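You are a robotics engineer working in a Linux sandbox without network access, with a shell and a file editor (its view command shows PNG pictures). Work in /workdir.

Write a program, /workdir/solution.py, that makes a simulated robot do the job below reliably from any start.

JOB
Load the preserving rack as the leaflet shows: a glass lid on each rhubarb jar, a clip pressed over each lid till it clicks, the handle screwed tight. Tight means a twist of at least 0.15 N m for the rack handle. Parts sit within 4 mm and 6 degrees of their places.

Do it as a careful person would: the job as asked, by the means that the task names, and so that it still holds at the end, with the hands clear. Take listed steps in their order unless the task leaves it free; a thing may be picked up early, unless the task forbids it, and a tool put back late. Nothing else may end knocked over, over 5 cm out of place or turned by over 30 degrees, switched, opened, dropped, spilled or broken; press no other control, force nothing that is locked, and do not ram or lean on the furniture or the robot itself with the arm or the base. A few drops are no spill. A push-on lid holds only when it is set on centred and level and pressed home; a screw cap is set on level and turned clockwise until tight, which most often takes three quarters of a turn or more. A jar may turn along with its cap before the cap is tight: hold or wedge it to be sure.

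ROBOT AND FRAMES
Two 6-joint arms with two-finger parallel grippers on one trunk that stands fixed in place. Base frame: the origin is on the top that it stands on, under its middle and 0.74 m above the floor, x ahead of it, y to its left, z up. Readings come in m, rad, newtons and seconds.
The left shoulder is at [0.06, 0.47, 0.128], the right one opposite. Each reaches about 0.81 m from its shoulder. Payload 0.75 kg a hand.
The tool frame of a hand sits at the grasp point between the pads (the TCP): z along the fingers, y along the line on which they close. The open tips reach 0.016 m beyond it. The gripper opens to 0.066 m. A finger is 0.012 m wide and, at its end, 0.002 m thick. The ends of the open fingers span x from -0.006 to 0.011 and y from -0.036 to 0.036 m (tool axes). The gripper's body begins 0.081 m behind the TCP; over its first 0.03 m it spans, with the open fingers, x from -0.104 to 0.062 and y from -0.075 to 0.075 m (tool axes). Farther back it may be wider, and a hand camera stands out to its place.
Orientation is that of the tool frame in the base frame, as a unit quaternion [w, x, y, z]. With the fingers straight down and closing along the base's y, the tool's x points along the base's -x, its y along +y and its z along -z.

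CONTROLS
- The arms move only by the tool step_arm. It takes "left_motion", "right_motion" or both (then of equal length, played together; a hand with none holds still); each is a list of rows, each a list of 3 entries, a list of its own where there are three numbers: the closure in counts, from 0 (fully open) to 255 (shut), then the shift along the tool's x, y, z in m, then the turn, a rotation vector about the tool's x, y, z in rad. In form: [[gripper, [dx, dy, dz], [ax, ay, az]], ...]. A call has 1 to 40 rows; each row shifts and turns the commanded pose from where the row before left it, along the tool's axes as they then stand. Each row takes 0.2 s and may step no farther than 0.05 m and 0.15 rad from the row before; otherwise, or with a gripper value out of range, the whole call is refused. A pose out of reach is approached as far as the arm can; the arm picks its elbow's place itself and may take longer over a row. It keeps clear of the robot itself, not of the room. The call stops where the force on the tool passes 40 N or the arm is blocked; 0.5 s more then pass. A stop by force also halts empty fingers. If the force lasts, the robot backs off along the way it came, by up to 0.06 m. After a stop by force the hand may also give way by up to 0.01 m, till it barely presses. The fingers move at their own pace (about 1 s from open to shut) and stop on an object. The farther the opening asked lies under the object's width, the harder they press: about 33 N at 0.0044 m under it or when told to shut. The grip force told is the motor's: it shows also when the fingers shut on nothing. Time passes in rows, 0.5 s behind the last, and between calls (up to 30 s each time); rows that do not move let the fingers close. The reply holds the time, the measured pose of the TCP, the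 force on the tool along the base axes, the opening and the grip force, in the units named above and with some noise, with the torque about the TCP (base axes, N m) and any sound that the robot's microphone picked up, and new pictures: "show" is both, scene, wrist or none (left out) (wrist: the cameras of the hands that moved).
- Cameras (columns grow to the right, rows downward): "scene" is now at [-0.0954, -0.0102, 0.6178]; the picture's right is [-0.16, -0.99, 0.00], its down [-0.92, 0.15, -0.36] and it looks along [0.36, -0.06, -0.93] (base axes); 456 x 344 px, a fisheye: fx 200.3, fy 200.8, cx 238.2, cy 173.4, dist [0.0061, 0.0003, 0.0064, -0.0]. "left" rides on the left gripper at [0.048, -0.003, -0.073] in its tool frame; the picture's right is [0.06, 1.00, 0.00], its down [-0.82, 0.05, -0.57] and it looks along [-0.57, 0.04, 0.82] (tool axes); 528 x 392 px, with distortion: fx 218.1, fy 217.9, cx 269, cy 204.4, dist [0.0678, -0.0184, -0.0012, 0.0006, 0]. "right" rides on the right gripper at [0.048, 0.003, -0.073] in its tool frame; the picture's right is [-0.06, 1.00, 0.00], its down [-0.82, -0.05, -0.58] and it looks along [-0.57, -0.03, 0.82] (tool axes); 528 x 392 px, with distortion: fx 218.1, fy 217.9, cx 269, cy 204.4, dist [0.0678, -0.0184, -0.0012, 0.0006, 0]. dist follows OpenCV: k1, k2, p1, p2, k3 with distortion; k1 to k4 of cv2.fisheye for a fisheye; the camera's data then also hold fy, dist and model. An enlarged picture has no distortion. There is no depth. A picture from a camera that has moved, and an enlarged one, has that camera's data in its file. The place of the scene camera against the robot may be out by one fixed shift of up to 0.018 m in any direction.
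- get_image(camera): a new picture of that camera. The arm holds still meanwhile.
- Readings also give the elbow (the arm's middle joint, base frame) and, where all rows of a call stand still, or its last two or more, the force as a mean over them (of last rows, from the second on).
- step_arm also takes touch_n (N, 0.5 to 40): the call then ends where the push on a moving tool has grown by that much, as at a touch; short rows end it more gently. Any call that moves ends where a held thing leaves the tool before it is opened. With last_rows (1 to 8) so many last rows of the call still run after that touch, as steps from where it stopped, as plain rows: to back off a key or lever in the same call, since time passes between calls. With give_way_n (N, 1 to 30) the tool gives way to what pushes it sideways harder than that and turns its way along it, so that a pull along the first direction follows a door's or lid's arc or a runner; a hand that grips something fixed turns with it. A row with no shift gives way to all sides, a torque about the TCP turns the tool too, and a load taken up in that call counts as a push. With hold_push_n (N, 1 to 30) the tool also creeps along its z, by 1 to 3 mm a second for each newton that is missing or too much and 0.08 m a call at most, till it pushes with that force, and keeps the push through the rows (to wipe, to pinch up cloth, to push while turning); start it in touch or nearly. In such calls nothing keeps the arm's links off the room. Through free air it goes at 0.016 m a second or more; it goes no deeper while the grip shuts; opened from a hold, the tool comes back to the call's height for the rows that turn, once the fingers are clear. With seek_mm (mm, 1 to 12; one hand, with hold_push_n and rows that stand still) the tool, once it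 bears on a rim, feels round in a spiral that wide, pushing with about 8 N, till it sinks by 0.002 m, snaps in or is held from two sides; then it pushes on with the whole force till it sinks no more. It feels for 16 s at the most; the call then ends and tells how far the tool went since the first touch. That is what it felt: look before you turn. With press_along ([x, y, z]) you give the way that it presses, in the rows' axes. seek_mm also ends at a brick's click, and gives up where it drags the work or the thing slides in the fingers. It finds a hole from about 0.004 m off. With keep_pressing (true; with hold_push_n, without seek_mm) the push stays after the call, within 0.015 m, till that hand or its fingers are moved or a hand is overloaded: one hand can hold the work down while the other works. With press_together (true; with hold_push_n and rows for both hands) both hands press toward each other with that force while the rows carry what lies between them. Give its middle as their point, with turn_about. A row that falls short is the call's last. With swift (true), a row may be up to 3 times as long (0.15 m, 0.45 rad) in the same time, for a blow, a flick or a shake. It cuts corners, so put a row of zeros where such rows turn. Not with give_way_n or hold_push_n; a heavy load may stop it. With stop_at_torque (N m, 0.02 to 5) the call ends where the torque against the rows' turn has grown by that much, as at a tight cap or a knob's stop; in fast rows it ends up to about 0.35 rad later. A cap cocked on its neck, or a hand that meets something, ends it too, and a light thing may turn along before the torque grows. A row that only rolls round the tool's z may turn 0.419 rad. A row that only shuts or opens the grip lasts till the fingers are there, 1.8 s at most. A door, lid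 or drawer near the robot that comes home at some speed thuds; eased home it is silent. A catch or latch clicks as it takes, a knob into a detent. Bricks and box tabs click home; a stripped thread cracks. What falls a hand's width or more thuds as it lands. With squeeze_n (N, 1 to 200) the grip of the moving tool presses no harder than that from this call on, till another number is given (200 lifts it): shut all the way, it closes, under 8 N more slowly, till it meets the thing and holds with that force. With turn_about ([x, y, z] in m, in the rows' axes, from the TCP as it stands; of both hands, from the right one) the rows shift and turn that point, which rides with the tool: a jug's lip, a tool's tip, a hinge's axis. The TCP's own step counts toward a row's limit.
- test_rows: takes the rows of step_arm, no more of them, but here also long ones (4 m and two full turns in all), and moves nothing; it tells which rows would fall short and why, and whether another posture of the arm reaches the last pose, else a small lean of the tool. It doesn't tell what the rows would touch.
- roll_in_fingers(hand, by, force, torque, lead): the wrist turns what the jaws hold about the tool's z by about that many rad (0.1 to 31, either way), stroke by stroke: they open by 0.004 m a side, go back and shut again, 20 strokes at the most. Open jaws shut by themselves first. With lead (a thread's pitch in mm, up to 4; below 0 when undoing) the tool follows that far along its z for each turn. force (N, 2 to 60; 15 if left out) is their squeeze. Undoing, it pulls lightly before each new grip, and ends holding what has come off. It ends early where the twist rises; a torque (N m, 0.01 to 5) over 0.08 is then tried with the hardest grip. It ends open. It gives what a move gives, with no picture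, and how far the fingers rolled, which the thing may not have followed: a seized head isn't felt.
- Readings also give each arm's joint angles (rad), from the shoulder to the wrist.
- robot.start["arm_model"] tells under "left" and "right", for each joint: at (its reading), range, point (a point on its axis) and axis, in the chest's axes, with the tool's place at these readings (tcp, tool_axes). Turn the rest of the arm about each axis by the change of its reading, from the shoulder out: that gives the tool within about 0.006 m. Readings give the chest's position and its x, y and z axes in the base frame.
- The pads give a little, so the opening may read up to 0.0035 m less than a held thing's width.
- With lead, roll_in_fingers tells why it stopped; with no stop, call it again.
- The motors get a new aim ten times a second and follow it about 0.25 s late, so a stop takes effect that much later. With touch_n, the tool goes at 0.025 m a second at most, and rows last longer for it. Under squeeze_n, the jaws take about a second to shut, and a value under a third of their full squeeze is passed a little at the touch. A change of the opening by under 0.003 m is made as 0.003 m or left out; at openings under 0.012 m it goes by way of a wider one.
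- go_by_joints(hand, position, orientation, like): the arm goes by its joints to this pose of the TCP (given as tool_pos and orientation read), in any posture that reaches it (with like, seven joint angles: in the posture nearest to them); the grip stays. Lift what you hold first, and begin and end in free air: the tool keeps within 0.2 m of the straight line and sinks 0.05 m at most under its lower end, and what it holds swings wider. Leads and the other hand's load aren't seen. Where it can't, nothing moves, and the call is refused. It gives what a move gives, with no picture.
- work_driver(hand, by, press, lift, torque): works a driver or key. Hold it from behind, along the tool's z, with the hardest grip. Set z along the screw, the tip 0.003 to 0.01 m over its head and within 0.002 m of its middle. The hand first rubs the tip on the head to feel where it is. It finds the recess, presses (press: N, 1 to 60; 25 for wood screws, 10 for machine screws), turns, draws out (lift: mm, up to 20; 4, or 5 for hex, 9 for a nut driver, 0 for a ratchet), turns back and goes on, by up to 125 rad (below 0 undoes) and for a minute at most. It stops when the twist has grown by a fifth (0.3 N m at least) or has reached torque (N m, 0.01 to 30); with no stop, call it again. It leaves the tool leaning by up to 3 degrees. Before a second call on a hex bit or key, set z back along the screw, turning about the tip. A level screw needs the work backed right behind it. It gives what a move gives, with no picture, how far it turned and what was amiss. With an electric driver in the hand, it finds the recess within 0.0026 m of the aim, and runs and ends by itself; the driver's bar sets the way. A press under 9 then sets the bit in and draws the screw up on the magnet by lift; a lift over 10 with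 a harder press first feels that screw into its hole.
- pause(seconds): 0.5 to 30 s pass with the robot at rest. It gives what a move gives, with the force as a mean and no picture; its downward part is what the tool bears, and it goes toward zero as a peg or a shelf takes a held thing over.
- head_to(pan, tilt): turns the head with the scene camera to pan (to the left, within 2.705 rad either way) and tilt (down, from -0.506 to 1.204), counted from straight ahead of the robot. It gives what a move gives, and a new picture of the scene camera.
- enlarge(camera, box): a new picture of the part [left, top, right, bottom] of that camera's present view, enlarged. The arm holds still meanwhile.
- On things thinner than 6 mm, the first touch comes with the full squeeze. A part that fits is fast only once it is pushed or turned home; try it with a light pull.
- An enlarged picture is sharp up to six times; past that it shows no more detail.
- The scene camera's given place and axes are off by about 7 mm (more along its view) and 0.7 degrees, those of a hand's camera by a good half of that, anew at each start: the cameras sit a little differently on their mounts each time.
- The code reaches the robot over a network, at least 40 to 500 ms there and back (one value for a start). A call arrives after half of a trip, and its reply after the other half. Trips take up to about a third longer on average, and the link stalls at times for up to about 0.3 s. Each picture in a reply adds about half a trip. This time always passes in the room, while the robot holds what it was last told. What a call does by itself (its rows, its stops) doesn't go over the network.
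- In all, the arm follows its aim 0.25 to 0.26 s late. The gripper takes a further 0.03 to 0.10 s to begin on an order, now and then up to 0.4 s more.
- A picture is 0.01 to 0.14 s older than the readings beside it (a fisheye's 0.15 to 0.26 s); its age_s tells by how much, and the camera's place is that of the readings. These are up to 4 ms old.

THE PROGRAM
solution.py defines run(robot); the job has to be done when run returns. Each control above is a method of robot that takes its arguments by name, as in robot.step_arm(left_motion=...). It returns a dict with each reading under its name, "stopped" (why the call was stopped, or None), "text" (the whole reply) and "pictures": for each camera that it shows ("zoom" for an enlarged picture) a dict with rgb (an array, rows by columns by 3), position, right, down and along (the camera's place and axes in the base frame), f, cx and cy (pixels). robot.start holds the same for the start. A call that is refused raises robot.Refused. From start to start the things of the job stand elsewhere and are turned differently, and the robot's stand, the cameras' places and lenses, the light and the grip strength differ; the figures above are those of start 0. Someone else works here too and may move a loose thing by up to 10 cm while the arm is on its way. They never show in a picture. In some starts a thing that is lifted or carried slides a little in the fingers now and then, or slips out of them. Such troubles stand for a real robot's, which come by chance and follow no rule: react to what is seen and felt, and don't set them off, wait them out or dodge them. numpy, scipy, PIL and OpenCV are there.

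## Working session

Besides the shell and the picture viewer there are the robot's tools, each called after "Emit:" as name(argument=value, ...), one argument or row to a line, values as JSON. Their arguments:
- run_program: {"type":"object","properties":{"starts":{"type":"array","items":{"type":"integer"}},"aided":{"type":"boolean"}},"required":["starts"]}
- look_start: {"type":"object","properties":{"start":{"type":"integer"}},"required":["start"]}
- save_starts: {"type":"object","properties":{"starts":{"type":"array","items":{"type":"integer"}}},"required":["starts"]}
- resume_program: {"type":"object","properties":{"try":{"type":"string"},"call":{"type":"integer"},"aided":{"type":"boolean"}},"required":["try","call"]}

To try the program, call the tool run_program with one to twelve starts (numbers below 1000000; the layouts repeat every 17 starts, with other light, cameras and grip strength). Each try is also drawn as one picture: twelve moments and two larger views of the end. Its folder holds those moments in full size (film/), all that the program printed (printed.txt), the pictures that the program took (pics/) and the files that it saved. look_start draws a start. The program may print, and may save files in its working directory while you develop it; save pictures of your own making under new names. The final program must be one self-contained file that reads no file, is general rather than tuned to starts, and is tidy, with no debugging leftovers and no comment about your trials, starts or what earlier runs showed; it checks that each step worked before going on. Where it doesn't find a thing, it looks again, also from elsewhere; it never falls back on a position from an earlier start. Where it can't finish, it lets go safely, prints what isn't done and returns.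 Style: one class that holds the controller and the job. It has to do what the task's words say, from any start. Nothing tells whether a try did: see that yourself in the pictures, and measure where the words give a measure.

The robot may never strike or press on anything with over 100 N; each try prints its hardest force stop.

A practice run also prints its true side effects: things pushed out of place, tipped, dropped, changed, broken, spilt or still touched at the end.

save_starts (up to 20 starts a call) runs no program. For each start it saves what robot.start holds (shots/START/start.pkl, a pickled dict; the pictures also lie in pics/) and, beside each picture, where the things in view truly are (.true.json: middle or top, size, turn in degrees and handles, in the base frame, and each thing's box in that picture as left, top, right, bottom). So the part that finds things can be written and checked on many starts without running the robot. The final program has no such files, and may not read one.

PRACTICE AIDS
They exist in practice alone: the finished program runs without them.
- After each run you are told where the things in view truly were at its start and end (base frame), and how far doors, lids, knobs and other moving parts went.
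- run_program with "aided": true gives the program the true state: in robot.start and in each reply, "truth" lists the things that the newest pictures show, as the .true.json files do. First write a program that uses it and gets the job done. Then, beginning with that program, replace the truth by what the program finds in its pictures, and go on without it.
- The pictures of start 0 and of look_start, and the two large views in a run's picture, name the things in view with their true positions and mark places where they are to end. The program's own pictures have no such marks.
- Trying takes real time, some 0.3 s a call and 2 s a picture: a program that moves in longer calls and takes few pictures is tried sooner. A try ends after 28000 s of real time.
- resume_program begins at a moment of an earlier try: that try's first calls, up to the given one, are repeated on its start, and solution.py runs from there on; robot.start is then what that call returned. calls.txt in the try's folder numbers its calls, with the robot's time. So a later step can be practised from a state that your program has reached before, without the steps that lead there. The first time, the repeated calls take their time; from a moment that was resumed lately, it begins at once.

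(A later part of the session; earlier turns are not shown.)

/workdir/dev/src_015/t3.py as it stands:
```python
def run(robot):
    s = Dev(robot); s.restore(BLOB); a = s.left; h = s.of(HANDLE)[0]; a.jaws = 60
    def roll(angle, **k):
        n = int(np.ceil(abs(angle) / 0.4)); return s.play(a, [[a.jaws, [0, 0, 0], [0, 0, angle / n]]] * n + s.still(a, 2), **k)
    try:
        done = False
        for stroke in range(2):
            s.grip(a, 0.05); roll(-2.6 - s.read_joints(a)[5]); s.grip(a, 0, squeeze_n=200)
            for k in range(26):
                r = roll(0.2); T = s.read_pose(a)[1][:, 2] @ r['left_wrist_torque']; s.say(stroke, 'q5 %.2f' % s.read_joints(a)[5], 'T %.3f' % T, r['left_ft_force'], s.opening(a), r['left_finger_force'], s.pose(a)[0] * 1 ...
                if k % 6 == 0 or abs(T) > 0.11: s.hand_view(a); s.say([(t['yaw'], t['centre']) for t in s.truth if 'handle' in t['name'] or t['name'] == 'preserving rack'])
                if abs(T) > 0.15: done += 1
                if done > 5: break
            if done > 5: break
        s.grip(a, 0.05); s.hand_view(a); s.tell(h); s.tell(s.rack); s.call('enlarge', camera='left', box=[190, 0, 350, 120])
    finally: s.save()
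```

```bash
cd /workdir; cat src/b_vision.py
```

```text
# ---------------------------------------------------------------- edge models
# An edge list has a row for each sample: point, tangent, cue and weight.  RED edges have the
# redder side, DARK edges the darker side, on the tangent's left as the camera sees it.

ANY, RED, DARK = 0, 1, 2
CUE, WEIGHT = 6, 7


def edge_list(points, tangents, cue, weight):
    n = len(points)
    return np.column_stack([points, np.broadcast_to(tangents, (n, 3)), np.full(n, cue), np.full(n, weight)])


def segment(a, b, cue=ANY, n=8, weight=1.0):
    a, b = np.array(a, float), np.array(b, float)
    return edge_list(a + (np.arange(n)[:, None] + 0.5) / n * (b - a), unit(b - a), cue, weight)


def ring(radius, z, cue=ANY, n=40, weight=1.0, way=1):
    angle = np.arange(n) * 2 * np.pi / n
    c, s = np.cos(angle), np.sin(angle)
    return edge_list(np.c_[radius * c, radius * s, np.full(n, z)], way * np.c_[-s, c, 0 * c], cue, weight)


def flanks(radius, z0, z1, eye, cue=ANY, n=8, weight=1.0):
    """The two straight outlines of an upright cylinder."""
    distance, toward = norm(eye[:2]), np.arctan2(eye[1], eye[0])
    aside = np.arccos(min(1, radius / distance))
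    lines = []
    for angle, heights in ((toward + aside, (z0, z1)), (toward - aside, (z1, z0))):
        ends = [[radius * np.cos(angle), radius * np.sin(angle), z] for z in heights]
        lines.append(segment(*ends, cue, n, weight * (distance > radius)))
    return np.vstack(lines)


def block_outline(centre, half, rounding, eye, cue):
    half, eye = half - rounding, eye - centre
    lines = []
    for k in range(3):
        i, j = (k + 1) % 3, (k + 2) % 3
        for si, sj in ((-1, -1), (-1, 1), (1, -1), (1, 1)):
            if (si * eye[i] > half[i]) != (sj * eye[j] > half[j]):
                middle, along = np.zeros(3), np.eye(3)[k]
                middle[i], middle[j] = si * half[i], sj * half[j]
                outward = unit(np.cross(along, eye - middle))
                way = np.sign(outward @ middle)
                middle += centre + way * outward * rounding
                lines.append(segment(middle - way * along * half[k], middle + way * along * half[k], cue, 8))
    return np.vstack(lines)


def weighted(edges, factor):
    edges[:, WEIGHT] *= factor
    return edges


def near_side(edges, eye):
    return ((eye[:2] - edges[:, :2]) * edges[:, :2]).sum(1) > 0


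def near_half(edges, eye):
    return edges[near_side(edges, eye)]


def far_half(edges, eye):
    return edges[~near_side(edges, eye)]


def radius_seen_at(edges, eye, z):
    """How far from the axis the lines of sight through the edges pass the height z."""
    return norm(eye[:2] + (edges[:, :2] - eye[:2]) * (z - eye[2]) / (edges[:, 2:3] - eye[2] + 1e-9))


def behind_box(points, eye, centre, half):
    sight = eye - points + 1e-12
    a, b = (centre - half - points) / sight, (centre + half - points) / sight
    return np.maximum(np.minimum(a, b).max(1), 0) < np.minimum(np.maximum(a, b).min(1), 1)


def behind_cylinder(points, eye, radius, z0, z1):
    sight = eye - points + 1e-12
    t0, t1 = np.sort(np.clip([(z0 - points[:, 2]) / sight[:, 2], (z1 - points[:, 2]) / sight[:, 2]], 0, 1), axis=0)
    t = np.clip(-(points[:, :2] * sight[:, :2]).sum(1) / (sight[:, :2] ** 2).sum(1), t0, t1)
    return (t1 > t0) & (norm(points[:, :2] + t[:, None] * sight[:, :2]) < radius)


def jar_outline(eye):
    mouth, fruit, top = ring(0.0241, 0.075, RED), ring(0.0236, 0.0641, RED), ring(0.028, 0.075)
    mouth[radius_seen_at(mouth, eye, 0.0641) > 0.0236, CUE:] = ANY, 0.5
    return np.vstack([mouth, fruit[radius_seen_at(fruit, eye, 0.075) < 0.0241],
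                      weighted(top, 1 - 0.6 * near_side(top, eye)), near_half(ring(0.028, 0.0669), eye),
                      near_half(ring(0.0251, 0.0059, RED, weight=0.5), eye),
                      near_half(ring(0.0276, 0.001, weight=0.5), eye),
                      flanks(0.0251, 0.008, 0.052, eye, RED, weight=0.5), flanks(0.0276, 0.004, 0.052, eye, weight=0.5)])


def lid_outline(eye):
    rubber = ring(0.028, 0.0085, RED)
    rubber[near_side(rubber, eye), 2] -= 0.0024
    return np.vstack([rubber, ring(0.0226, 0.0085, RED, way=-1), far_half(ring(0.0275, 0.018, weight=0.5), eye)])


CLIP_BLOCK = np.array([0, 0, 0.0336]), np.array([0.0097, 0.0067, 0.0064])


def clip_outline(eye):
    x, y, z = 0.0295, 0.0092, 0.0272
    front = y * np.sign(eye[1])
    steel = np.vstack([line for side in (-1, 1) for line in (
        segment([-x, side * y, z], [x, side * y, z], n=16), segment([side * x, -y, z], [side * x, y, z], n=6),
        segment([side * x, front, 0.025], [side * x, front, 0.007], n=6, weight=0.5))])
    centre, half = CLIP_BLOCK
    return np.vstack([block_outline(centre, half, 0.0015, eye, RED),
                      steel[~behind_box(steel[:, :3], eye, centre, half + 0.001 * FLAT)]])


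CUPS = np.array([[0.045, 0.045, 0], [-0.045, 0.045, 0], [-0.045, -0.045, 0], [0.045, -0.045, 0]])
CUP_FLOOR, CUP_RIM, STUD_TOP = 0.007, 0.027, 0.024


def rack_outline(eye):
    lines = [ring(0.009, 0.0155, n=12)]
    for k, cup in enumerate(CUPS):
        for line in ring(0.0314, CUP_RIM, n=32), near_half(ring(0.0314, CUP_FLOOR, n=24, weight=0.4), eye - cup):
            line[:, :3] += cup
            lines.append(line)
        R = about_z(k * np.pi / 2)
        z = 0 if R[:, 0] @ eye > 0.0834 else CUP_FLOOR
        lines.append(segment(R @ [0.0834, -0.06, z], R @ [0.0834, 0.06, z], n=16))
    edges = np.vstack(lines)
    for cup in CUPS:
        points = edges[:, :3] - cup
        edges = edges[(norm(points[:, :2]) < 0.032) | ~behind_cylinder(points, eye - cup, 0.033, 0, CUP_RIM)]
    return edges


def handle_outline(eye):
    shaft = np.vstack([flanks(0.0047, 0.036, 0.106, eye, n=12), flanks(0.0078, 0.001, 0.028, eye, n=6),
                       near_half(ring(0.0075, 0.0, n=16), eye)])
    shoulder = far_half(ring(0.0157, 0.1354, n=24), eye)
    return np.vstack([shaft[~behind_cylinder(shaft[:, :3], eye, 0.0165, 0.114, 0.141)],
                      flanks(0.0157, 0.1144, 0.1354, eye), near_half(ring(0.0157, 0.1144, n=24), eye),
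                      ring(0.0118, 0.141, n=20), shoulder[radius_seen_at(shoulder, eye, 0.141) > 0.0133]])


def holder_outline(eye):
    top = ring(0.018, 0.04, RED, n=28)
    top[near_side(top, eye), CUE:] = ANY, 0.4
    return np.vstack([top, ring(0.0093, 0.04, DARK, n=16), flanks(0.018, 0.002, 0.038, eye, RED, n=6),
                      near_half(ring(0.018, 0, RED, n=28), eye)])


RIDGE = np.array([0, 0.056, 0.263])


def leaflet_outline(eye):
    """A leaning card on a flat foot, both paler than the table."""
    face = np.array([[-0.21, -0.093, 0.005], RIDGE - [0.21, 0, 0], RIDGE + [0.21, 0, 0], [0.21, -0.093, 0.005]])
    foot = np.array([[-0.21, -0.096, 0.002], [-0.21, 0.096, 0.002], [0.21, 0.096, 0.002], [0.21, -0.096, 0.002]])
    face = face[::1 if np.cross(face[3] - face[0], face[1] - face[0]) @ (eye - face[0]) > 0 else -1]
    sides = list(zip(face, np.roll(face, -1, 0)))
    low = np.vstack([segment(a, b, DARK, n) for a, b, n in zip(foot, foot[1:], (10, 20, 10))])
    free = np.any([(low[:, :3] - eye) @ np.cross(a - eye, b - eye) < 0 for a, b in sides], axis=0)
    return np.vstack([segment(a, b, DARK, int(60 * norm(b - a))) for a, b in sides] + [low[free]])


def finger_outline(opening):
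    lines = []
    for side in (-1, 1):
        front, rear = np.array([0.0075, side * opening / 2, 0.016]), np.array([-0.0025, side * opening / 2, 0.016])
        outer = front + [0, side * 0.002, 0]
        for a, b in ((outer + np.array([0.216, side * 0.397, -1]) * 0.025, outer),
                     (0.9 * front + 0.1 * rear, 0.1 * front + 0.9 * rear),
                     (rear, rear + np.array([-0.353, side * 0.095, -1]) * 0.03)):
            lines.append(segment(*((a, b)[::side]), DARK, 10))
    return np.vstack(lines)


def kind(name, outline, solids, **more):
    """`solids` are upright cylinders (x, y, radius, foot, top) that enclose the part."""
    return SimpleNamespace(name=name, outline=outline, solids=np.array(solids), height=max(s[4] for s in solids), **more)


# mark: the height that pictures fix best; grip: the height that the pads take; depth: where on the
# pads, beyond the TCP; width: between the pads; lean: the most with which it is put in its place.
JAR = kind("jar", jar_outline, [[0, 0, 0.029, 0, 0.074]], mark=0.072, grip=0.06, depth=0.0, width=0.056, lean=0.36)
LID = kind("lid", lid_outline, [[0, 0, 0.029, 0.004, 0.018]], mark=0.0085, grip=0.0135, depth=0.01, width=0.056, lean=0.36)
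CLIP = kind("clip", clip_outline, [[x, 0, 0.012, 0, 0.028] for x in (-0.023, -0.008, 0.008, 0.023)] + [[0, 0, 0.012, 0.027, 0.04]],
            mark=0.03, grip=0.0355, depth=0.01, width=0.019, lean=0.22)
HANDLE = kind("handle", handle_outline, [[0, 0, 0.006, 0, 0.107], [0, 0, 0.017, 0.107, 0.141]],
              mark=0.125, grip=0.124, depth=0.0, width=0.032, lean=0.9)
RACK = kind("rack", rack_outline, [[x, y, 0.033, 0, CUP_RIM] for x, y, _ in CUPS], mark=CUP_RIM)
LEAFLET = kind("leaflet", leaflet_outline, [[x, y, 0.04, 0, top] for x in np.linspace(-0.18, 0.18, 7)
                                            for y, top in ((-0.06, 0.1), (-0.01, 0.2), (0.056, 0.265))], mark=0.263)
HOLDER = kind("holder", holder_outline, [[0, 0, 0.018, 0, 0.04]], mark=0.04)
BOARD = 0.009


def new_part(of_kind, p, yaw=0.0):
    return SimpleNamespace(kind=of_kind, p=np.array(p, float), R=about_z(yaw))


def moved(edges, p, R):
    return np.column_stack([edges[:, :3] @ R.T + p, edges[:, 3:6] @ R.T, edges[:, CUE:]])


def posed(parts, shift, angle=0.0):
    """Copies of the parts, turned about the first of them and shifted."""
    pivot, spin = parts[0].p, about_z(angle)
    return [SimpleNamespace(kind=part.kind, p=pivot + shift + spin @ (part.p - pivot), R=spin @ part.R) for part in parts]


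def visible_edges(eye, parts, others):
    """The edges of the parts that none of the others hides from the eye."""
    found = []
    for part in parts:
        edges = moved(part.kind.outline(part.R.T @ (eye - part.p)), part.p, part.R)
        for other in others:
            if other is not part and norm(np.cross(other.p - eye, unit(part.p - eye))) < 0.25:
                points, from_eye = (edges[:, :3] - other.p) @ other.R, (eye - other.p) @ other.R
                for x, y, *cylinder in other.kind.solids:
                    edges[behind_cylinder(points - [x, y, 0], from_eye - [x, y, 0], *cylinder), WEIGHT] = 0
        found.append(edges[edges[:, WEIGHT] > 0])
    return np.vstack(found)


# ---------------------------------------------------------------- pictures

def make_view(picture):
    rgb = np.asarray(picture["rgb"])
    return SimpleNamespace(rgb=rgb, log=np.log(rgb.astype(np.float32) + 12), slopes={},
                           eye=np.array(picture["position"], float),
                           axes=np.array([picture["right"], picture["down"], picture["along"]], float),
                           f=np.array([picture["f"], picture.get("fy", picture["f"])]),
                           centre=np.array([picture["cx"], picture["cy"]]), dist=picture.get("dist"),
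                           fisheye=picture.get("model") == "fisheye", hidden=np.zeros(rgb.shape[:2], np.uint8))


def project(view, points):
    seen = (points - view.eye) @ view.axes.T
    xy, z, k = seen[..., :2], seen[..., 2:], view.dist
    r = norm(xy)[..., None] + 1e-12
    if view.fisheye:
        angle = np.arctan2(r, z)
        xy = xy * angle * np.polyval([*k[::-1], 1], angle ** 2) / r
    else:
        xy = xy / np.maximum(z, 0.2 * r)
        if k is not None:
            r2 = np.minimum((xy ** 2).sum(-1, keepdims=True), 3)
            skewed = np.array([k[3], k[2]])
            xy = xy * (1 + k[0] * r2 + k[1] * r2 ** 2 + 2 * (xy @ skewed)[..., None]) + r2 * skewed
    return xy * view.f + view.centre


def edge_pixels(view, points, tangents):
    """Where edge points lie in the picture, their normals there, and which of them are in sight."""
    pixels = project(view, points)
    along = unit(project(view, points + tangents * 1e-4) - pixels)
    limit = np.array(view.hidden.shape[::-1]) - 3
    index = np.clip(pixels, 0, limit).astype(int)
    sight = np.all((pixels > 2) & (pixels < limit), -1) & (view.hidden[index[..., 1], index[..., 0]] == 0)
    return pixels, along[..., ::-1] * [1, -1], sight


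def edge_response(view, pixels, normals, cue, blur):
    """The contrast across supposed edges, and a score from -1 to 1 for how like an edge they are."""
    if blur not in view.slopes:
        smooth = cv2.GaussianBlur(view.log, (0, 0), blur) * np.float32(np.hypot(blur, 1) / 8)
        view.slopes[blur] = [cv2.Sobel(smooth, cv2.CV_32F, *order) for order in ((1, 0), (0, 1))]
    gx, gy = [cv2.remap(slope, pixels.astype(np.float32), None, cv2.INTER_LINEAR) for slope in view.slopes[blur]]
    nx, ny = normals[..., :1], normals[..., 1:]

    def contrast(slope):
        red, light = slope[..., 0] - slope[..., 1], slope.mean(-1)
        return np.where(cue == ANY, np.hypot(light, red), np.where(cue == RED, 1.5 * red, -light))

    across, along = contrast(gx * nx + gy * ny), np.abs(contrast(gy * nx - gx * ny))
    return across, (across - along * (cue == ANY)) / (np.hypot(across, along) + np.where(cue == DARK, 0.06, 0.02))


def grid(half, step, heights=(0.0,)):
    ticks = np.arange(-round(half / step), round(half / step) + 1) * step
    return np.array([[x, y, z] for x in ticks for y in ticks for z in heights])


def shift_scores(view, edges, shifts, blur=2.0):
    """How well the picture shows the edges under each of the shifts."""
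    scores = []
    for some in np.array_split(shifts, 1 + len(shifts) * len(edges) // 200000):
        pixels, normals, sight = edge_pixels(view, edges[:, :3] + some[:, None], edges[:, 3:6])
        weight = sight * edges[:, WEIGHT]
        score = edge_response(view, pixels, normals, edges[:, CUE], blur)[1]
        scores.append((score * weight).sum(1) / (0.7 * weight.sum(1) + 0.3 * edges[:, WEIGHT].sum()))
    return np.concatenate(scores)


def nearest_edges(view, pixels, normals, cue, reach):
    """The offset along each normal to the likeliest edge in the picture, and how sure that is."""
    offsets = np.arange(-int(2.5 * reach + 2), int(2.5 * reach + 2) + 1.0)
    strength, score = edge_response(view, pixels + offsets[:, None, None] * normals, normals, cue, 1.0)
    peak = (strength[1:-1] > strength[:-2]) & (strength[1:-1] >= strength[2:])
    sure = peak * np.maximum(score[1:-1], 0) ** 2 * np.exp(-0.5 * (offsets[1:-1, None] / reach) ** 2)
    best, each = sure.argmax(0), np.arange(len(pixels))
    a, b, c = strength[best, each], strength[best + 1, each], strength[best + 2, each]
    return offsets[best + 1] + np.clip(0.5 * (a - c) / (a - 2 * b + c - 1e-9), -0.5, 0.5), sure[best, each]


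def track(view, edges, pivot, spread, shift=(0, 0, 0), axes=np.eye(3), reaches=(5, 4, 3, 3, 2, 2, 1.5, 1.5, 1, 1)):
    """Fits the edges to the picture as a rigid body.

    `spread` is the expected size of its shift and of its turn about the pivot, along `axes`.
    Returns the shift, the turn and the share of the edges in sight that were met.
    """
    scale = np.kron(np.eye(2), axes) * spread
    state = np.linalg.solve(scale, np.r_[shift, 0, 0, 0])
    for reach in reaches:
        motion = scale @ state
        spin = turn(motion[3:])
        arms = (edges[:, :3] - pivot) @ spin.T
        points = pivot + motion[:3] + arms
        pixels, normals, sight = edge_pixels(view, points, edges[:, 3:6] @ spin.T)
        push = np.stack([((project(view, points + d * 1e-5) - pixels) * normals).sum(1) * 1e5 for d in np.eye(3)], 1)
        jacobian = np.hstack([push, np.cross(arms, push)]) @ scale
        offsets, sure = nearest_edges(view, pixels, normals, edges[:, CUE], reach)
        weight = sight * edges[:, WEIGHT]
        firm = jacobian.T * (sure * weight / (reach ** 2 + 2))
        state = state + np.linalg.solve(firm @ jacobian + np.eye(6), firm @ offsets - state)
    motion = scale @ state
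    return motion[:3], turn(motion[3:]), (sure * weight).sum() / (weight.sum() + 8)



def sightings(view, parts, shifts, angles=(0.0,), others=(), count=3):
    """The likeliest places of the parts, as one upright body: pairs of quality and posed copies, best first."""
    distance, step = norm(view.eye - parts[0].p), np.diff(np.unique(shifts[:, 0]))[0]
    blur = np.clip(round(0.4 * step * view.f[0] / distance), 1.5, 4)
    tiles, scores = np.round(shifts[:, :2] / (0.5 * distance)), np.zeros((len(angles), len(shifts)))
    for tile in np.unique(tiles, axis=0):
        inside = np.all(tiles == tile, axis=1)
        middle = shifts[inside].mean(0)
        for k, angle in enumerate(angles):
            body = posed(parts, middle, angle)
            edges = visible_edges(view.eye, body, body)
            scores[k, inside] = shift_scores(view, edges[::1 + len(edges) // 120], shifts[inside] - middle, blur)
    found, best = [], scores.max(0)
    for _ in range(count):
        k = best.argmax()
        best[norm(shifts[:, :2] - shifts[k, :2]) < max(0.02, 2.5 * step)] = -1
        body = posed(parts, shifts[k], angles[scores[:, k].argmax()])
        edges = visible_edges(view.eye, body, body + list(others))
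        shift, spin, quality = track(view, edges, body[0].p, [step, step, 0.004, 0.01, 0.01, 0.1])
        found.append((quality, posed(body, shift, yaw_of(spin))))
    return sorted(found, key=lambda pair: -pair[0])
```

```bash
cd /workdir; cat src/c_control.py
```

```text
class RackLoader:
    """The controller of the two arms and the job itself."""

    def __init__(self, robot):
        self.robot, self.now = robot, robot.start
        self.left, self.right = self.new_arm("left"), self.new_arm("right")
        self.parts = []
        self.rack = None
        self.loaded = []
        self.vacated = []

    @staticmethod
    def new_arm(name):
        # aim: the commanded pose; way: how each joint last turned; trim and usual_trim: what the lag
        # model misses; skew: the turn from the read to the true axes; lens: the camera's shift.
        return SimpleNamespace(name=name, aim=None, aim_known=False, jaws=OPEN, held=None,
                               way=np.zeros(6), trim=np.zeros(6), usual_trim=np.zeros(6),
                               skew=np.eye(3), skew_doubt=0.06, lens=np.zeros(3))

    # ------------------------------------------------------------ readings

    def call(self, control, **arguments):
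        reply = getattr(self.robot, control)(**arguments)
        if "left_tool_pos" in reply:
            self.now = reply
        return reply

    def read_pose(self, arm):
        w, x, y, z = self.now[arm.name + "_orientation"]
        return np.array(self.now[arm.name + "_tool_pos"]), Rotation.from_quat([x, y, z, w]).as_matrix()

    def read_joints(self, arm):
        rough = np.delete(self.now[arm.name + "_joint angles"], 2) * ([-1, 1, 1, -1, 1, -1] if arm is self.left else 1)
        return joints_for(arm.name, *self.read_pose(arm), rough)

    def opening(self, arm):
        return self.now[arm.name + "_opening"]

    @staticmethod
    def skew_at(arm, p):
        waist = about_z(bearing(arm.name, p))
        return waist @ arm.skew @ waist.T

    def pose(self, arm):
        p, R = self.read_pose(arm)
        return p, self.skew_at(arm, p) @ R

    # ------------------------------------------------------------ motion

    def fix_aim(self, arm):
        """Makes the commanded pose known by commanding one; the hand must be in free air."""
        if not arm.aim_known:
            p, R = self.read_pose(arm)
            arm.aim, arm.aim_known, arm.trim = (p + 0.012 * UP, R), True, arm.usual_trim
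            self.call("go_by_joints", hand=arm.name, position=arm.aim[0].tolist(),
                      orientation=list(self.now[arm.name + "_orientation"]))

    def lose_aim(self, arm):
        q = self.read_joints(arm)
        arm.aim, arm.aim_known = chain(arm.name, q + joint_lag(arm.name, q)[0])[2], False

    def play(self, arm, rows, **options):
        for first in range(0, len(rows), 40):
            reply = self.call("step_arm", **{arm.name + "_motion": rows[first:first + 40]}, **options)
            if "out of reach" in reply["text"]:
                arm.aim_known = False
            if reply["stopped"]:
                arm.aim, arm.aim_known, arm.way = self.read_pose(arm), False, np.zeros(6)
                break
        return reply

    @staticmethod
    def still(arm, count=1):
        return [[arm.jaws, [0, 0, 0], [0, 0, 0]]] * count

    @staticmethod
    def rows_to(arm, pose):
        rows = []
        for p, R in between(arm.aim, pose, 0.049, 0.148):
            last_p, last_R = arm.aim
            rows.append([arm.jaws, (last_R.T @ (p - last_p)).tolist(), turn_of(last_R.T @ R).tolist()])
            arm.aim = p, R
        return rows

    def glide(self, arm, poses, pace=0.035, learn=True, **options):
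        """Moves through the poses in straight lines, leading each joint by its sag and friction."""
        q, start, rows, shoulder_way = self.read_joints(arm), self.pose(arm), [], arm.way[1]
        origin = start[0]
        for end in poses:
            for p, R in between(start, end, pace, min(0.12, 4 * pace + 0.02)):
                ahead = joints_for(arm.name, p, self.skew_at(arm, p).T @ R, q)
                arm.way, q = np.clip(arm.way + (ahead - q) / 0.002, -1, 1), ahead
                if arm.aim_known and (norm(p - origin) > 0.05 or arm.way[1] * shoulder_way < -0.5):
                    arm.trim = arm.usual_trim
                sag, play = joint_lag(arm.name, q)
                rows += self.rows_to(arm, chain(arm.name, q + sag + arm.way * play + arm.trim)[2])
            start = end
        reply = self.play(arm, rows + self.still(arm), **options)
        if learn and not reply["stopped"]:
            arm.trim = np.clip(arm.trim + q - self.read_joints(arm), -0.05, 0.05)
            if arm.aim_known:
                arm.usual_trim = 0.93 * arm.usual_trim + 0.07 * arm.trim
        return reply

    def shift(self, arm, step, pace=0.01, **options):
        p, R = self.pose(arm)
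        return self.glide(arm, [(p + step, R)], pace, **options)

    def steer(self, arm, point, goal, leeway=0.0009, headroom=0.002):
        """Brings a point that rides with the tool to the goal.

        The last millimetres sideways are left to the wrist, whose joints have the least friction.
        """
        for _ in range(6):
            p, R = self.pose(arm)
            miss, lever = goal - p - R @ point, R @ (point + [0, 0, HAND])
            if abs(miss[2]) > headroom or norm(miss[:2]) > 0.004:
                reply = self.shift(arm, miss, 0.008)
            elif norm(miss[:2]) > leeway and -lever[2] > 0.7 * norm(lever):
                step = miss * FLAT - UP * (miss[:2] @ lever[:2]) / lever[2]
                turned = turn(np.cross(lever, step) / (lever @ lever)) @ R
                reply = self.glide(arm, [(p + (turned - R)[:, 2] * HAND, turned)])
            else:
                return True
            if reply["stopped"]:
                break
        return False

    def grip(self, arm, opening, **options):
        arm.jaws = int(round(SHUT * (1 - opening / FULL_OPENING)))
        return self.play(arm, self.still(arm), **options)

    # ------------------------------------------------------------ room to move

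    def carried(self, arm):
        """The held part, with its pose brought up to date."""
        part = arm.held
        p, R = self.pose(arm)
        part.p, part.R = p + R @ part.grasp[0], R @ part.grasp[1]
        return part

    def obstacles(self, but=()):
        """Rows of x, y, radius and top for everything that stands about."""
        rows = [[*(part.p + part.R @ [x, y, 0])[:2], radius, part.p[2] + top] for part in self.parts
                if not any(part is other for other in (self.left.held, self.right.held, *but))
                for x, y, radius, _, top in part.kind.solids]
        return np.array(rows)

    @staticmethod
    def intrusion(points, obstacles, margin, ground=BOARD):
        """How far the points would have to rise to clear the obstacles within the margin."""
        near = norm(points[:, None, :2] - obstacles[:, :2]) < obstacles[:, 2] + margin
        return (np.maximum((near * obstacles[:, 3]).max(1), ground) - points[:, 2]).max()

    def bulk(self, arm):
        """Points on the gripper and on the foot of what it holds, in tool axes."""
        points = [gripper_points(self.opening(arm))]
        if arm.held:
            p, R = arm.held.grasp
            points += [(ring(radius, foot, n=8)[:, :3] + [x, y, 0]) @ R.T + p for x, y, radius, foot, _ in arm.held.kind.solids]
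        return np.vstack(points)

    def travel(self, arm, p, R):
        """Goes to the pose round or over what is in the way; a held part stays as low as it can."""
        self.fix_aim(arm)
        start, bulk, obstacles = self.pose(arm), self.bulk(arm), self.obstacles()
        gap, margin = (0.014, 0.012) if arm.held else (0.03, 0.012)
        half_turned = start[1] @ turn(turn_of(start[1].T @ R) / 2)
        across = unit(np.cross(UP, p - start[0]))
        routes = []
        for aside in (0, -0.04, 0.04, -0.08, 0.08, -0.13, 0.13):
            via = (start[0] + p) / 2 + aside * across, half_turned
            poses = [start] + between(start, via, 0.015, 0.07) + between(via, (p, R), 0.015, 0.07)
            places = np.array([place for place, _ in poses])
            along = np.r_[0, np.cumsum(norm(np.diff(places[:, :2], axis=0)))]
            least = places[:, 2] + gap + [self.intrusion(place + bulk @ axes.T, obstacles, margin) for place, axes in poses]
            apart = np.abs(along[:, None] - along)
            places[:, 2] = np.max([(least - np.maximum(apart - 0.015, 0)).max(1),
                                   start[0][2] - 0.5 * along, p[2] - 0.5 * apart[-1]], axis=0)
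            poses = [(place, axes) for place, (_, axes) in zip(places, poses)]
            cost = along[-1] * (1 + 20 * places[:, 2].mean()) + sum(not in_reach(arm.name, *pose) for pose in poses)
            routes.append((cost, poses))
        poses = min(routes, key=lambda route: route[0])[1]
        return self.glide(arm, poses + [(p, R)], 0.022) if arm.held else self.glide(arm, poses[::2] + [poses[-1], (p, R)], 0.04)

    # ------------------------------------------------------------ seeing with the hands

    def hand_view(self, arm):
        """A picture of the hand's camera, from where the camera truly is, with the fingers blanked."""
        view = make_view(self.call("get_image", camera=arm.name)["pictures"][arm.name])
        p, R = self.pose(arm)
        skew = self.skew_at(arm, p)
        view.eye, view.axes = p + skew @ (view.eye - p) + R @ arm.lens, view.axes @ skew.T
        w = self.opening(arm) / 2
        corners = np.array([[0.01, w - 0.002, 0.019], [-0.006, w - 0.002, 0.019], [-0.03, w + 0.002, -0.05],
                            [0.02, w + 0.004, -0.06], [0.03, w + 0.05, -0.055], [0.022, w + 0.026, -0.02]])
        for side in (-1, 1):
            rim = np.linspace(corners, np.roll(corners, -1, 0), 6).reshape(-1, 3) * [1, side, 1]
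            cv2.fillConvexPoly(view.hidden, cv2.convexHull(project(view, rim @ R.T + p).astype(np.int32)), 1)
        return view

    def find_lens(self, arm):
        """Tells from the open fingertips how the camera sits on its mount."""
        view = self.hand_view(arm)
        view.hidden[:] = 0
        p, R = self.pose(arm)
        edges = moved(finger_outline(self.opening(arm)), p, R)
        shifts = grid(0.008, 0.001, np.arange(-0.014, 0.015, 0.002)) @ view.axes
        shift = shifts[shift_scores(view, edges, shifts).argmax()]
        shift, _, quality = track(view, edges, p, [0.005] * 3 + [1e-5] * 3, shift, reaches=(3, 2, 2, 1, 1))
        if quality > 0.3:
            arm.lens = arm.lens - R.T @ shift
        return quality > 0.3

    def locate(self, arm, view, parts, mark, search=0.016, least=0.25):
        """Fits standing parts, as one body, to the view; how they seem to lean corrects the arm's skew.

        `mark` is the point of them that is to come out truest.
        """
        others = [self.carried(arm) if part is arm.held else part for part in self.parts]
        edges = visible_edges(view.eye, parts, others)
        if len(edges) < 10:
            return False
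        shift, (p, _) = np.zeros(3), self.pose(arm)
        if search:
            shifts = grid(search, 0.002, (-0.008, 0, 0.008))
            shift = shifts[shift_scores(view, edges, shifts).argmax()]
        spread = [0.01 if search else 0.003] * 3 + [arm.skew_doubt] * 2 + [0.1 if search else 0.02]
        shift, spin, quality = track(view, edges, mark, spread, shift)
        self.note("locate", view, moved(moved(edges, -mark, np.eye(3)), mark + shift, spin), parts, shift, spin, quality)
        if quality < least:
            return False
        yaw = about_z(yaw_of(spin))
        level = turn(-turn_of(spin @ yaw.T) * (1.0 if arm.skew_doubt > 0.03 else 0.6))
        waist = about_z(bearing(arm.name, p))
        arm.skew, arm.skew_doubt = waist.T @ level @ waist @ arm.skew, max(0.02, arm.skew_doubt / 2)
        view.eye, view.axes = p + level @ (view.eye - p), view.axes @ level.T
        for part in parts:
            part.p, part.R = p + level @ (mark + shift - p) + yaw @ (part.p - mark), yaw @ part.R
        return True

    def locate_held(self, arm, view, least=0.2):
        """Measures how the held part lies between the pads."""
        part, (p, R) = self.carried(arm), self.pose(arm)
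        edges, pads = visible_edges(view.eye, [part], []), p + R[:, 2] * part.kind.depth
        spread = [0.004, 0.001, 0.004, 0.02, 0.06, 0.02]
        shift, spin, quality = track(view, edges, pads, spread, axes=R, reaches=(3, 3, 2, 2, 1.5, 1, 1))
        shifts = grid(0.014, 0.001)[:, [0, 2, 1]] @ R.T
        slid = track(view, edges, pads, spread, shifts[shift_scores(view, edges, shifts).argmax()], R)
        if slid[2] > quality + 0.06:
            shift, spin, quality = slid
        self.note("held", view, moved(moved(edges, -pads, np.eye(3)), pads + shift, spin), [part], R.T @ shift, R.T @ spin @ R, quality)
        if quality >= least:
            part.grasp = R.T @ (pads + shift + spin @ (part.p - pads) - p), R.T @ spin @ part.R
        return quality >= least

    @staticmethod
    def mark_of(part):
        return part.p + UP * part.kind.mark
```

```bash
cd /workdir; cat src/d_job.py; cat src/z_dev.py
```

```text
    # ------------------------------------------------------------ picking and placing

    @staticmethod
    def grasp_point(part, R):
        return part.p + UP * part.kind.grip - R[:, 2] * part.kind.depth

    def grasp_axes(self, arm, part):
        """The least leaning way to take the part that is in reach and clear of its neighbours."""
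        toward, obstacles = bearing(arm.name, part.p), self.obstacles(but=[part])
        if part.kind is CLIP:
            headings = yaw_of(part.R) + np.array([-np.pi / 2, np.pi / 2])
        else:
            headings = toward + np.radians(np.arange(-90, 91, 15))
        lift = 0.06 if part.kind is HANDLE else 0.025
        options = []
        for heading in headings:
            for lean in np.radians(np.arange(0, 73, 2.5)):
                R = hand_axes(heading, lean)
                p = self.grasp_point(part, R)
                if in_reach(arm.name, p, R) and in_reach(arm.name, p + lift * UP, R):
                    jam = self.intrusion(p + gripper_points(FULL_OPENING) @ R.T, obstacles, 0.006, 0) + 0.004
                    options.append((lean + 0.15 * abs(wrap(heading - toward)) + 60 * max(jam, 0), R))
                    break
        return min(options, key=lambda option: option[0]) if options else (np.inf, None)

    def pick(self, arm, part):
        kind = part.kind
        above = kind.height - kind.grip + 0.024 - kind.depth
        R = self.grasp_axes(arm, part)[1]
        self.travel(arm, self.grasp_point(part, R) - R[:, 2] * (above + 0.04), R)
        if not self.locate(arm, self.hand_view(arm), [part], self.mark_of(part), 0.024):
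            return False
        R = self.grasp_axes(arm, part)[1]
        self.glide(arm, [(self.grasp_point(part, R) - R[:, 2] * above, R)], 0.015)
        if not self.locate(arm, self.hand_view(arm), [part], self.mark_of(part), 0.006):
            return False
        if kind is CLIP:
            self.grip(arm, 0.036)
        R = self.grasp_axes(arm, part)[1]
        pads, goal = UP * kind.depth, part.p + UP * kind.grip
        self.glide(arm, [(self.grasp_point(part, R) - R[:, 2] * above * 0.7, R)], 0.008)
        self.steer(arm, pads, goal - R[:, 2] * above * 0.7, 0.001, 0.004)
        self.steer(arm, pads, goal, 0.001, 0.0012)
        p, R = self.pose(arm)
        self.grip(arm, 0)
        self.note("grip", kind.name, round(self.opening(arm), 4), (p + R @ pads - goal) * 1000, np.degrees(tilt_of(-R)).round())
        if abs(self.opening(arm) - kind.width + 0.001) > 0.004:
            self.let_go(arm)
            return False
        slide = R[:, 1] * (R[:, 1] @ (p - goal))
        arm.held, part.grasp = part, (R.T @ (part.p + slide - p), R.T @ part.R)
        self.shift(arm, UP * (0.052 if kind is HANDLE else 0.016), 0.006)
        return self.locate_held(arm, self.hand_view(arm))

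    def let_go(self, arm, opening=FULL_OPENING):
        if arm.held:
            self.carried(arm).R = about_z(yaw_of(arm.held.R))
        arm.held = None
        self.grip(arm, opening)
        self.shift(arm, -self.pose(arm)[1][:, 2] * 0.045, 0.01)
        if opening < FULL_OPENING:
            self.grip(arm, FULL_OPENING)

    def holding_pose(self, arm, foot, yaw):
        """The pose of the tool that has the held part upright at that place."""
        p, R = arm.held.grasp
        R = about_z(yaw) @ R.T
        return foot - R @ p, R

    def placing_yaw(self, arm, foot, hover, yaws=None):
        """The turn of the held part with which the hand has most room and ease at that place."""
        obstacles, options = self.obstacles(), []
        for yaw in np.radians(np.arange(0, 360, 10)) if yaws is None else yaws:
            p, R = self.holding_pose(arm, foot, yaw)
            jam = self.intrusion(p + gripper_points(FULL_OPENING)[4:] @ R.T, obstacles, 0.006, 0) + 0.006
            twist = wrap(np.arctan2(-R[0, 1], R[1, 1]) - bearing(arm.name, foot))
            wrist_straight = max(0.45 - joints_for(arm.name, p, R)[4], 0)
            far = sum(not in_reach(arm.name, p + height * UP, R) for height in (0, hover))
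            options.append((abs(twist) + 200 * max(jam, 0) + 4 * wrist_straight + 10 * far, yaw))
        return min(options)[1]

    def hover(self, arm, seat, entry, yaws=None, hovers=(0.016, 0.005)):
        """Brings the held part just over its seat, looking at both; `entry` is how deep it goes in."""
        part = arm.held
        yaw = self.placing_yaw(arm, seat(), entry + 0.02, yaws)
        self.travel(arm, *self.holding_pose(arm, seat() + UP * (entry + 0.022), yaw))
        for search, height in zip((0.012, 0), hovers):
            view, before = self.hand_view(arm), yaw_of(self.rack.R)
            self.locate_held(arm, view)
            self.locate(arm, view, [self.rack] + self.loaded, seat() + UP * entry, search, 0.15)
            yaw += wrap(yaw_of(self.rack.R) - before)
            self.glide(arm, [self.holding_pose(arm, seat() + UP * (entry + height), yaw)], 0.006)
            self.steer(arm, part.grasp[0], seat() + UP * (entry + height))

    def on_rack(self, point):
        return self.rack.p + self.rack.R @ point

    def lower(self, arm, z):
        """Lowers the held part to that height, or as far as it will go; returns what is missing."""
        for _ in range(3):
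            missing = self.carried(arm).p[2] - z
            if missing < 0.0008:
                break
            self.shift(arm, -UP * (missing - 0.002 if missing > 0.006 else missing + 0.0005), 0.004, learn=missing > 0.006)
            if missing - (self.carried(arm).p[2] - z) < 0.0004:
                break
        return self.carried(arm).p[2] - z

    def rest(self, arm):
        self.travel(arm, SHOULDER[arm.name] * FLAT + [0.3, -0.06 if arm is self.left else 0.0, 0.24], hand_axes(0))

    def bring_near(self, part):
        """Moves a part that is too far for the left hand's upright grasp to a nearer, vacated place."""
        arm = min((self.left, self.right), key=lambda arm: self.grasp_axes(arm, part)[0])
        if arm is self.right:
            self.rest(self.left)
        if not self.pick(arm, part):
            return False
        spot = min((p for p in self.vacated if norm(p - part.p) < 0.3), key=lambda p: norm(p - SHOULDER["left"]))
        self.travel(arm, *self.holding_pose(arm, spot + 0.016 * UP, self.placing_yaw(arm, spot, 0.016)))
        self.locate_held(arm, self.hand_view(arm))
        self.note("down", self.lower(arm, spot[2] - 0.002))
        self.let_go(arm)
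        if arm is self.right:
            self.rest(arm)
        return True

    def take(self, part):
        if self.grasp_axes(self.left, part)[0] > part.kind.lean and not self.bring_near(part):
            return False
        stood = part.p * FLAT + BOARD * UP
        self.vacated.append(stood)
        return self.pick(self.left, part)


import pickle, time, re, base64, zlib
np.set_printoptions(precision=1, suppress=True, linewidth=200)
NAMES = {'rhubarb jar': JAR, 'glass lid': LID, 'spring clip': CLIP, 'rack handle': HANDLE, 'preserving rack': RACK}
import io
KINDS = {k.name: k for k in list(globals().values()) if isinstance(k, SimpleNamespace) and hasattr(k, 'solids')}
def dumps(o):
    f = io.BytesIO(); P = type('P', (pickle.Pickler,), {'persistent_id': lambda s, x: x.name if isinstance(x, SimpleNamespace) and hasattr(x, 'solids') else None}); P(f).dump(o); return base64.b64encode(zlib.compress(f.getvalue())).decode()
def loads(b): return type('U', (pickle.Unpickler,), {'persistent_load': lambda s, n: KINDS[n]})(io.BytesIO(zlib.decompress(base64.b64decode(b)))).load()
def draw(view, edges, scale=2):
    im = cv2.resize(((view.rgb[:, :, ::-1] / 255.) ** .75 * 255).astype(np.uint8), None, fx=scale, fy=scale, interpolation=cv2.INTER_CUBIC)
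    u, _, ok = edge_pixels(view, edges[:, :3], edges[:, 3:6])
    for q, c in zip(u[ok], edges[ok, 6]): cv2.circle(im, tuple(int(z) for z in (q + .5) * scale), 1, [(0, 255, 255), (255, 0, 0), (0, 255, 0)][int(c)], -1)
    return im
class Dev(RackLoader):
    def __init__(s, robot):
        super().__init__(robot); s.log = []; s.marks = {}; s.text = open('notes.txt', 'w'); s.truth = robot.start.get('truth'); s.k = 0
    def call(s, control, **k):
        r = super().call(control, **k)
        if r.get('truth'): s.truth = r['truth']
        s.log.append((control, k, {a: b for a, b in r.items() if a != 'pictures'}, {c: {a: b for a, b in p.items() if a != 'rgb'} for c, p in r.get('pictures', {}).items()}))
        if r.get('stopped'): s.say('STOPPED', r['stopped'])
        for line in r['text'].split('\n'):
            if not re.match(r'(left|right)_|time_s|chest|head pan|(left|right) joints allow|taken', line): s.say('TEXT', line[:400])
        return r
    def say(s, *a): print(len(s.log), *a, file=s.text, flush=True)
    def glide(s, arm, poses, *a, **k):
        p0 = s.pose(arm)[0]; r = super().glide(arm, poses, *a, **k); p, R = s.pose(arm); B = about_z(bearing(arm.name, p)).T
        s.say('  glide', B @ (poses[-1][0] - p0) * 1e3, 'err', B @ (p - poses[-1][0]) * 1e3, 'trim', arm.trim * 1e3, 'F', np.array(r[arm.name + '_ft_force'])); return r
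    def note(s, what, *a):
        if what in ('locate', 'held'):
            view, edges, parts, shift, spin, q = a; s.k += 1
            s.say(what, parts[0].kind.name, 'shift', shift * 1e3, 'turn', np.degrees(turn_of(spin)), 'q %.2f' % q, 'skew', np.degrees(turn_of(s.left.skew)))
            cv2.imwrite('v%03d_%s_%s.jpg' % (len(s.log), what, parts[0].kind.name), draw(view, edges), [1, 88])
        else: s.say(what, *a)
    def save(s): pickle.dump(s.log, open('log.pkl', 'wb')); pickle.dump(s.marks, open('marks.pkl', 'wb'))
    def mark(s, name):
        s.say('MARK', name); s.marks[name] = (len(s.log), dumps({k: v for k, v in s.__dict__.items() if k not in ('robot', 'now', 'log', 'text', 'marks', 'truth')}))
    def restore(s, blob): s.__dict__.update(loads(blob))
    def true(s, kind):
        return [t for t in s.truth if NAMES.get(t['name']) is kind]
    def tell(s, part):
        T = s.true(part.kind)
        if T:
            t = min(T, key=lambda t: norm(np.array(t['centre'][:2]) - part.p[:2])); s.say('TRUE', t['name'], t['centre'], t['foot_top_z'], 'yaw', t['yaw'], 'tilt', t['tilt'], 'mine', part.p * 1e3)
    def aided_survey(s):
        for t in s.truth:
            if t['name'] in NAMES: s.parts.append(new_part(NAMES[t['name']], [*t['centre'][:2], t['foot_top_z'][0]], np.radians(t['yaw'])))
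            if t['name'] == 'preserving rack leaflet': s.leaflet = t
        s.rack = s.of(RACK)[0]
        for h in s.of(HANDLE): s.parts.append(new_part(HOLDER, h.p))
    def of(s, kind): return [p for p in s.parts if p.kind is kind]
    def leaf_pose(s, c, yaw, depth=0.015, lift=0):
        u = about_z(yaw)[:, 0]; v = about_z(yaw)[:, 1]; lean = np.radians(28); z = -v * np.sin(lean) - UP * np.cos(lean); R = np.column_stack([u, np.cross(z, u), z])
        return np.r_[c[0], c[1], 0.265 + lift] + v * 0.043 + z * depth, R
    def aided_park(s):
        L = s.leaflet; c = np.array(L['centre'][:2]); yaw = np.radians(L['yaw']); a = s.left; d = np.radians; O = np.zeros(3)
        p, R = s.pose(a); s.glide(a, [(np.r_[p[:2], 0.34], R), s.leaf_pose(c, yaw, -0.05)]); s.steer(a, O, s.leaf_pose(c, yaw, -0.05)[0], .003, .003)
        s.glide(a, [s.leaf_pose(c, yaw)], .015); s.grip(a, 0); s.say('leaflet grip', s.opening(a))
        s.glide(a, [s.leaf_pose(c, yaw, lift=0.035)], .01)
        s.glide(a, [s.leaf_pose(x, y, lift=0.035) for x, y in [((0.19, 0.29), yaw), ((0.16, 0.25), d(15)), ((0.0, 0.205), d(5)), ((-0.14, 0.18), d(12)), ((-0.21, 0.14), d(30))]], .02)
        s.glide(a, [s.leaf_pose((-0.21, 0.14), d(30))], .01); s.grip(a, FULL_OPENING)
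        s.glide(a, [s.leaf_pose((-0.21, 0.14), d(30), -0.06), (np.array([0.1, 0.22, 0.36]), hand_axes(d(-80))), (np.array([0.3, 0.2, 0.26]), hand_axes(d(-50)))])
```

```bash
cd /workdir; cat src/t2.py; echo ------------; cat src/t3.py; echo -----------; cat src/t4.py
```

```text
def run(robot):
    s = Dev(robot); a = s.left
    try:
        s.aided_survey()
        for arm in (s.left, s.right): s.fix_aim(arm); s.say('lens', s.find_lens(arm), arm.lens * 1e3)
        s.aided_park(); s.fix_aim(a)
        s.glide(a, [(s.rack.p + UP * 0.13, hand_axes(bearing('left', s.rack.p), 0.1))])
        s.say('lens', s.find_lens(a), a.lens * 1e3)
        s.locate(a, s.hand_view(a), [s.rack], s.mark_of(s.rack), 0.03); s.locate(a, s.hand_view(a), [s.rack], s.mark_of(s.rack), 0.006); s.tell(s.rack)
        near = lambda p: norm(p.p - SHOULDER['left'])
        cups = sorted(CUPS, key=lambda c: -s.on_rack(c)[1]); jars = sorted(s.of(JAR), key=near)
        for jar, cup in zip(jars, cups):
            if not s.take(jar): s.say('pick failed'); return
            seat = lambda: s.on_rack(cup + UP * CUP_FLOOR)
            s.hover(a, seat, CUP_RIM - CUP_FLOOR); s.tell(s.carried(a)); s.tell(s.rack)
            s.lower(a, seat()[2] + 0.001); s.say('seated', (s.carried(a).p - seat()) * 1e3)
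            s.let_go(a); v = s.hand_view(a)
            s.locate(a, v, [s.rack] + s.loaded, seat(), 0); s.locate(a, v, [jar], s.mark_of(jar), 0.006); s.say('in cup', (jar.p - seat()) * 1e3); s.tell(jar); s.loaded.append(jar)
        s.mark('lids')
        lids = sorted(s.of(LID), key=near)
        for lid, jar in zip(lids, jars[::-1]):
            if not s.take(lid): s.say('pick failed'); return
            seat = lambda: jar.p + UP * 0.069
            s.hover(a, seat, 0.006); s.tell(s.carried(a)); s.tell(jar)
            s.lower(a, seat()[2] - 0.001); s.say('seated', (s.carried(a).p - seat()) * 1e3)
            s.let_go(a); v = s.hand_view(a)
            s.locate(a, v, [s.rack] + s.loaded, seat(), 0); s.locate(a, v, [lid], s.mark_of(lid), 0.006); s.say('on jar', (lid.p - seat()) * 1e3); s.tell(lid); s.loaded.append(lid)
        s.mark('clips')
        for k, (clip, jar, lid) in enumerate(zip(sorted(s.of(CLIP), key=near), jars[::-1], lids)):
            if not s.take(clip): s.say('pick failed'); return
            seat = lambda: lid.p + UP * (0.018 - 0.026)
            s.hover(a, seat, 0.026, yaw_of(s.rack.R) + np.array([0, np.pi])); s.tell(s.carried(a)); s.tell(jar)
            s.lower(a, seat()[2] + 0.003); s.say('seated', (s.carried(a).p - seat()) * 1e3); s.hand_view(a); s.tell(clip); s.mark('press%d' % k)
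            if k % 2:
                for i in range(7):
                    r = s.shift(a, -UP * (0.004 + 0.003 * i), 0.004, learn=False); s.say('press', (s.carried(a).p - seat()) * 1e3, s.opening(a))
                    if 'click' in r['text'] or r['stopped']: break
            else:
                for f in (8, 16, 28):
                    r = s.play(a, s.still(a, 10), hold_push_n=f, press_along=(s.pose(a)[1].T @ -UP).tolist()); s.say('push', f, (s.carried(a).p - seat()) * 1e3, r['left_ft_force'])
                    if 'click' in r['text'] or r['stopped']: break
                s.lose_aim(a)
            s.hand_view(a); s.tell(clip)
            s.let_go(a, 0.036); v = s.hand_view(a); s.locate(a, v, [s.rack] + s.loaded, seat(), 0); s.locate(a, v, [clip], s.mark_of(clip), 0.006); s.say('clip', (clip.p - seat()) * 1e3); s.tell(clip); s.tell(lid); s.loaded.append(clip)
        s.mark('handle'); h = s.of(HANDLE)[0]
        R = s.grasp_axes(a, h)[1]; s.say('handle lean', np.degrees(np.arccos(-R[2, 2])))
        for back in (0.09, 0.05):
            s.travel(a, s.grasp_point(h, R) - R[:, 2] * back, R); s.locate(a, s.hand_view(a), [h], s.mark_of(h), 0.02); s.tell(h)
        s.mark('handle2')
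    finally: s.save()
------------
def run(robot):
    s = Dev(robot); s.restore(BLOB); a = s.left; h = a.held
    seat = lambda: s.on_rack(UP * STUD_TOP)
    def tell(what):
        s.hand_view(a); t = s.true(HANDLE)[0]; r = s.true(RACK)[0]
        s.say(what, 'mine', (s.carried(a).p - seat()) * 1e3, 'true', (np.array(t['centre']) - r['centre'])[:2] * 1e3, 'foot', t['foot_top_z'][0], 'tilt', t['tilt'], 'rack', r['centre'][:2], s.now['left_ft_force'])
    try:
        yaw = yaw_of(s.carried(a).R); base = np.array([0, -0.0025, 0])
        for off, seek in (((0, 0), 1), ((5, 0), 1), ((0, 5), 0), ((-5, 0), 1), ((0, -5), 0), ((0, 8), 1)):
            goal = seat() + base + np.r_[off, 0] / 1000
            s.fix_aim(a); s.glide(a, [s.holding_pose(a, goal + UP * 0.012, yaw)], 0.006); s.steer(a, h.grasp[0], goal + UP * 0.004); tell('over %s' % (off,))
            s.lower(a, seat()[2] - 0.005); tell('low')
            if seek:
                r = s.play(a, s.still(a, 6), hold_push_n=8, seek_mm=6, press_along=(s.pose(a)[1].T @ -UP).tolist()); s.lose_aim(a); tell('seek')
            s.shift(a, UP * 0.015, 0.005); tell('up')
    finally: s.save()
-----------
def run(robot):
    s = Dev(robot); a = s.left; d = np.radians; O = np.zeros(3)
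    def tagged(tag, control, **k):
        r = s.call(control, **k); s.log[-1][1]['tag'] = tag; return r
    def ridge(p, R, depth):
        z = R @ unit(np.array([0, -0.149, -0.258])); u = R[:, 0]
        return p + R @ RIDGE + z * depth, np.column_stack([u, np.cross(z, u), z])
    try:
        s.aided_survey(); L = s.leaflet
        for arm in (s.left, s.right): s.fix_aim(arm); s.say('lens', s.find_lens(arm), arm.lens * 1e3)
        s.rest(s.right)
        p, R = s.pose(a); s.glide(a, [(np.r_[p[:2], 0.34], R)])
        tagged('head', 'head_to', pan=0.3, tilt=1.05)
        v = make_view(tagged('over', 'get_image', camera='scene')['pictures']['scene']); o = []
        for w in (0, -0.17):
            P = new_part(LEAFLET, [.25, .3, 0.015]); P.R = turn([w, 0, 0])
            for q, (P,) in sightings(v, [P], grid(.24, .015), d(np.arange(0, 90, 6)), count=4):
                for rep in range(3):
                    sh, sp, q = track(v, visible_edges(v.eye, [P], []), P.p, [.02] * 3 + [.07, .03, .05], axes=P.R); P.p = P.p + sh; P.R = sp @ P.R
                o.append((q, P))
        q, P = max(o, key=lambda x: x[0]); s.say('leaflet', q, P.p * 1e3, L)
        P.p[2] = 0.096 * np.sin(tilt_of(P.R))
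        for back in (0.09, 0.05):
            s.glide(a, [ridge(P.p, P.R, -back)]); s.steer(a, O, ridge(P.p, P.R, -back)[0], .003, .003); tagged('leaflet', 'get_image', camera='left')
        P.p[:2] = L['centre'][:2] - P.R[:2, 2] * 0.13
        s.glide(a, [ridge(P.p, P.R, -0.03), ridge(P.p, P.R, 0.012)], .015); tagged('at', 'get_image', camera='left'); s.grip(a, 0); s.say('leaflet grip', s.opening(a))
        s.glide(a, [ridge(P.p + 0.035 * UP, P.R, 0.012)], .01); tagged('held', 'get_image', camera='left'); tagged('heldscene', 'get_image', camera='scene'); s.say([t for t in s.truth if 'leaflet' in t['name']])
        way = [((0.15, 0.265), 25), ((0.05, 0.235), 8), ((-0.05, 0.205), 5), ((-0.14, 0.18), 12), ((-0.21, 0.14), 30)]
        s.glide(a, [ridge(np.r_[c, 0.04], about_z(d(y)), 0.012) for c, y in way], .02); tagged('heldscene', 'get_image', camera='scene'); s.say([t for t in s.truth if 'leaflet' in t['name']])
        c, R = np.r_[way[-1][0], 0], about_z(d(30))
        s.glide(a, [ridge(c, R, 0.012)], .01); s.grip(a, FULL_OPENING)
        s.glide(a, [ridge(c, R, -0.06)]); tagged('parked', 'get_image', camera='left'); s.say([t for t in s.truth if 'leaflet' in t['name']])
        s.glide(a, [(np.array([0.1, 0.22, 0.36]), hand_axes(d(-80))), (np.array([0.3, 0.3, 0.3]), hand_axes(d(-35))), (np.array([0.36, 0.47, 0.24]), hand_axes(0))])
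        v = make_view(tagged('over2', 'get_image', camera='scene')['pictures']['scene'])
        for x in (0.1, 0.4, 0.7):
            for y in (-0.25, 0.05, 0.35):
                px = project(v, np.array([x, y, 0]) + grid(0.19, 0.19, (0, 0.12)))
                tagged('tile %g %g' % (x, y), 'enlarge', camera='scene', box=np.clip([px.min(0), px.max(0)], 0, v.hidden.shape[::-1]).round().astype(int).ravel().tolist())
    finally: s.save()
```

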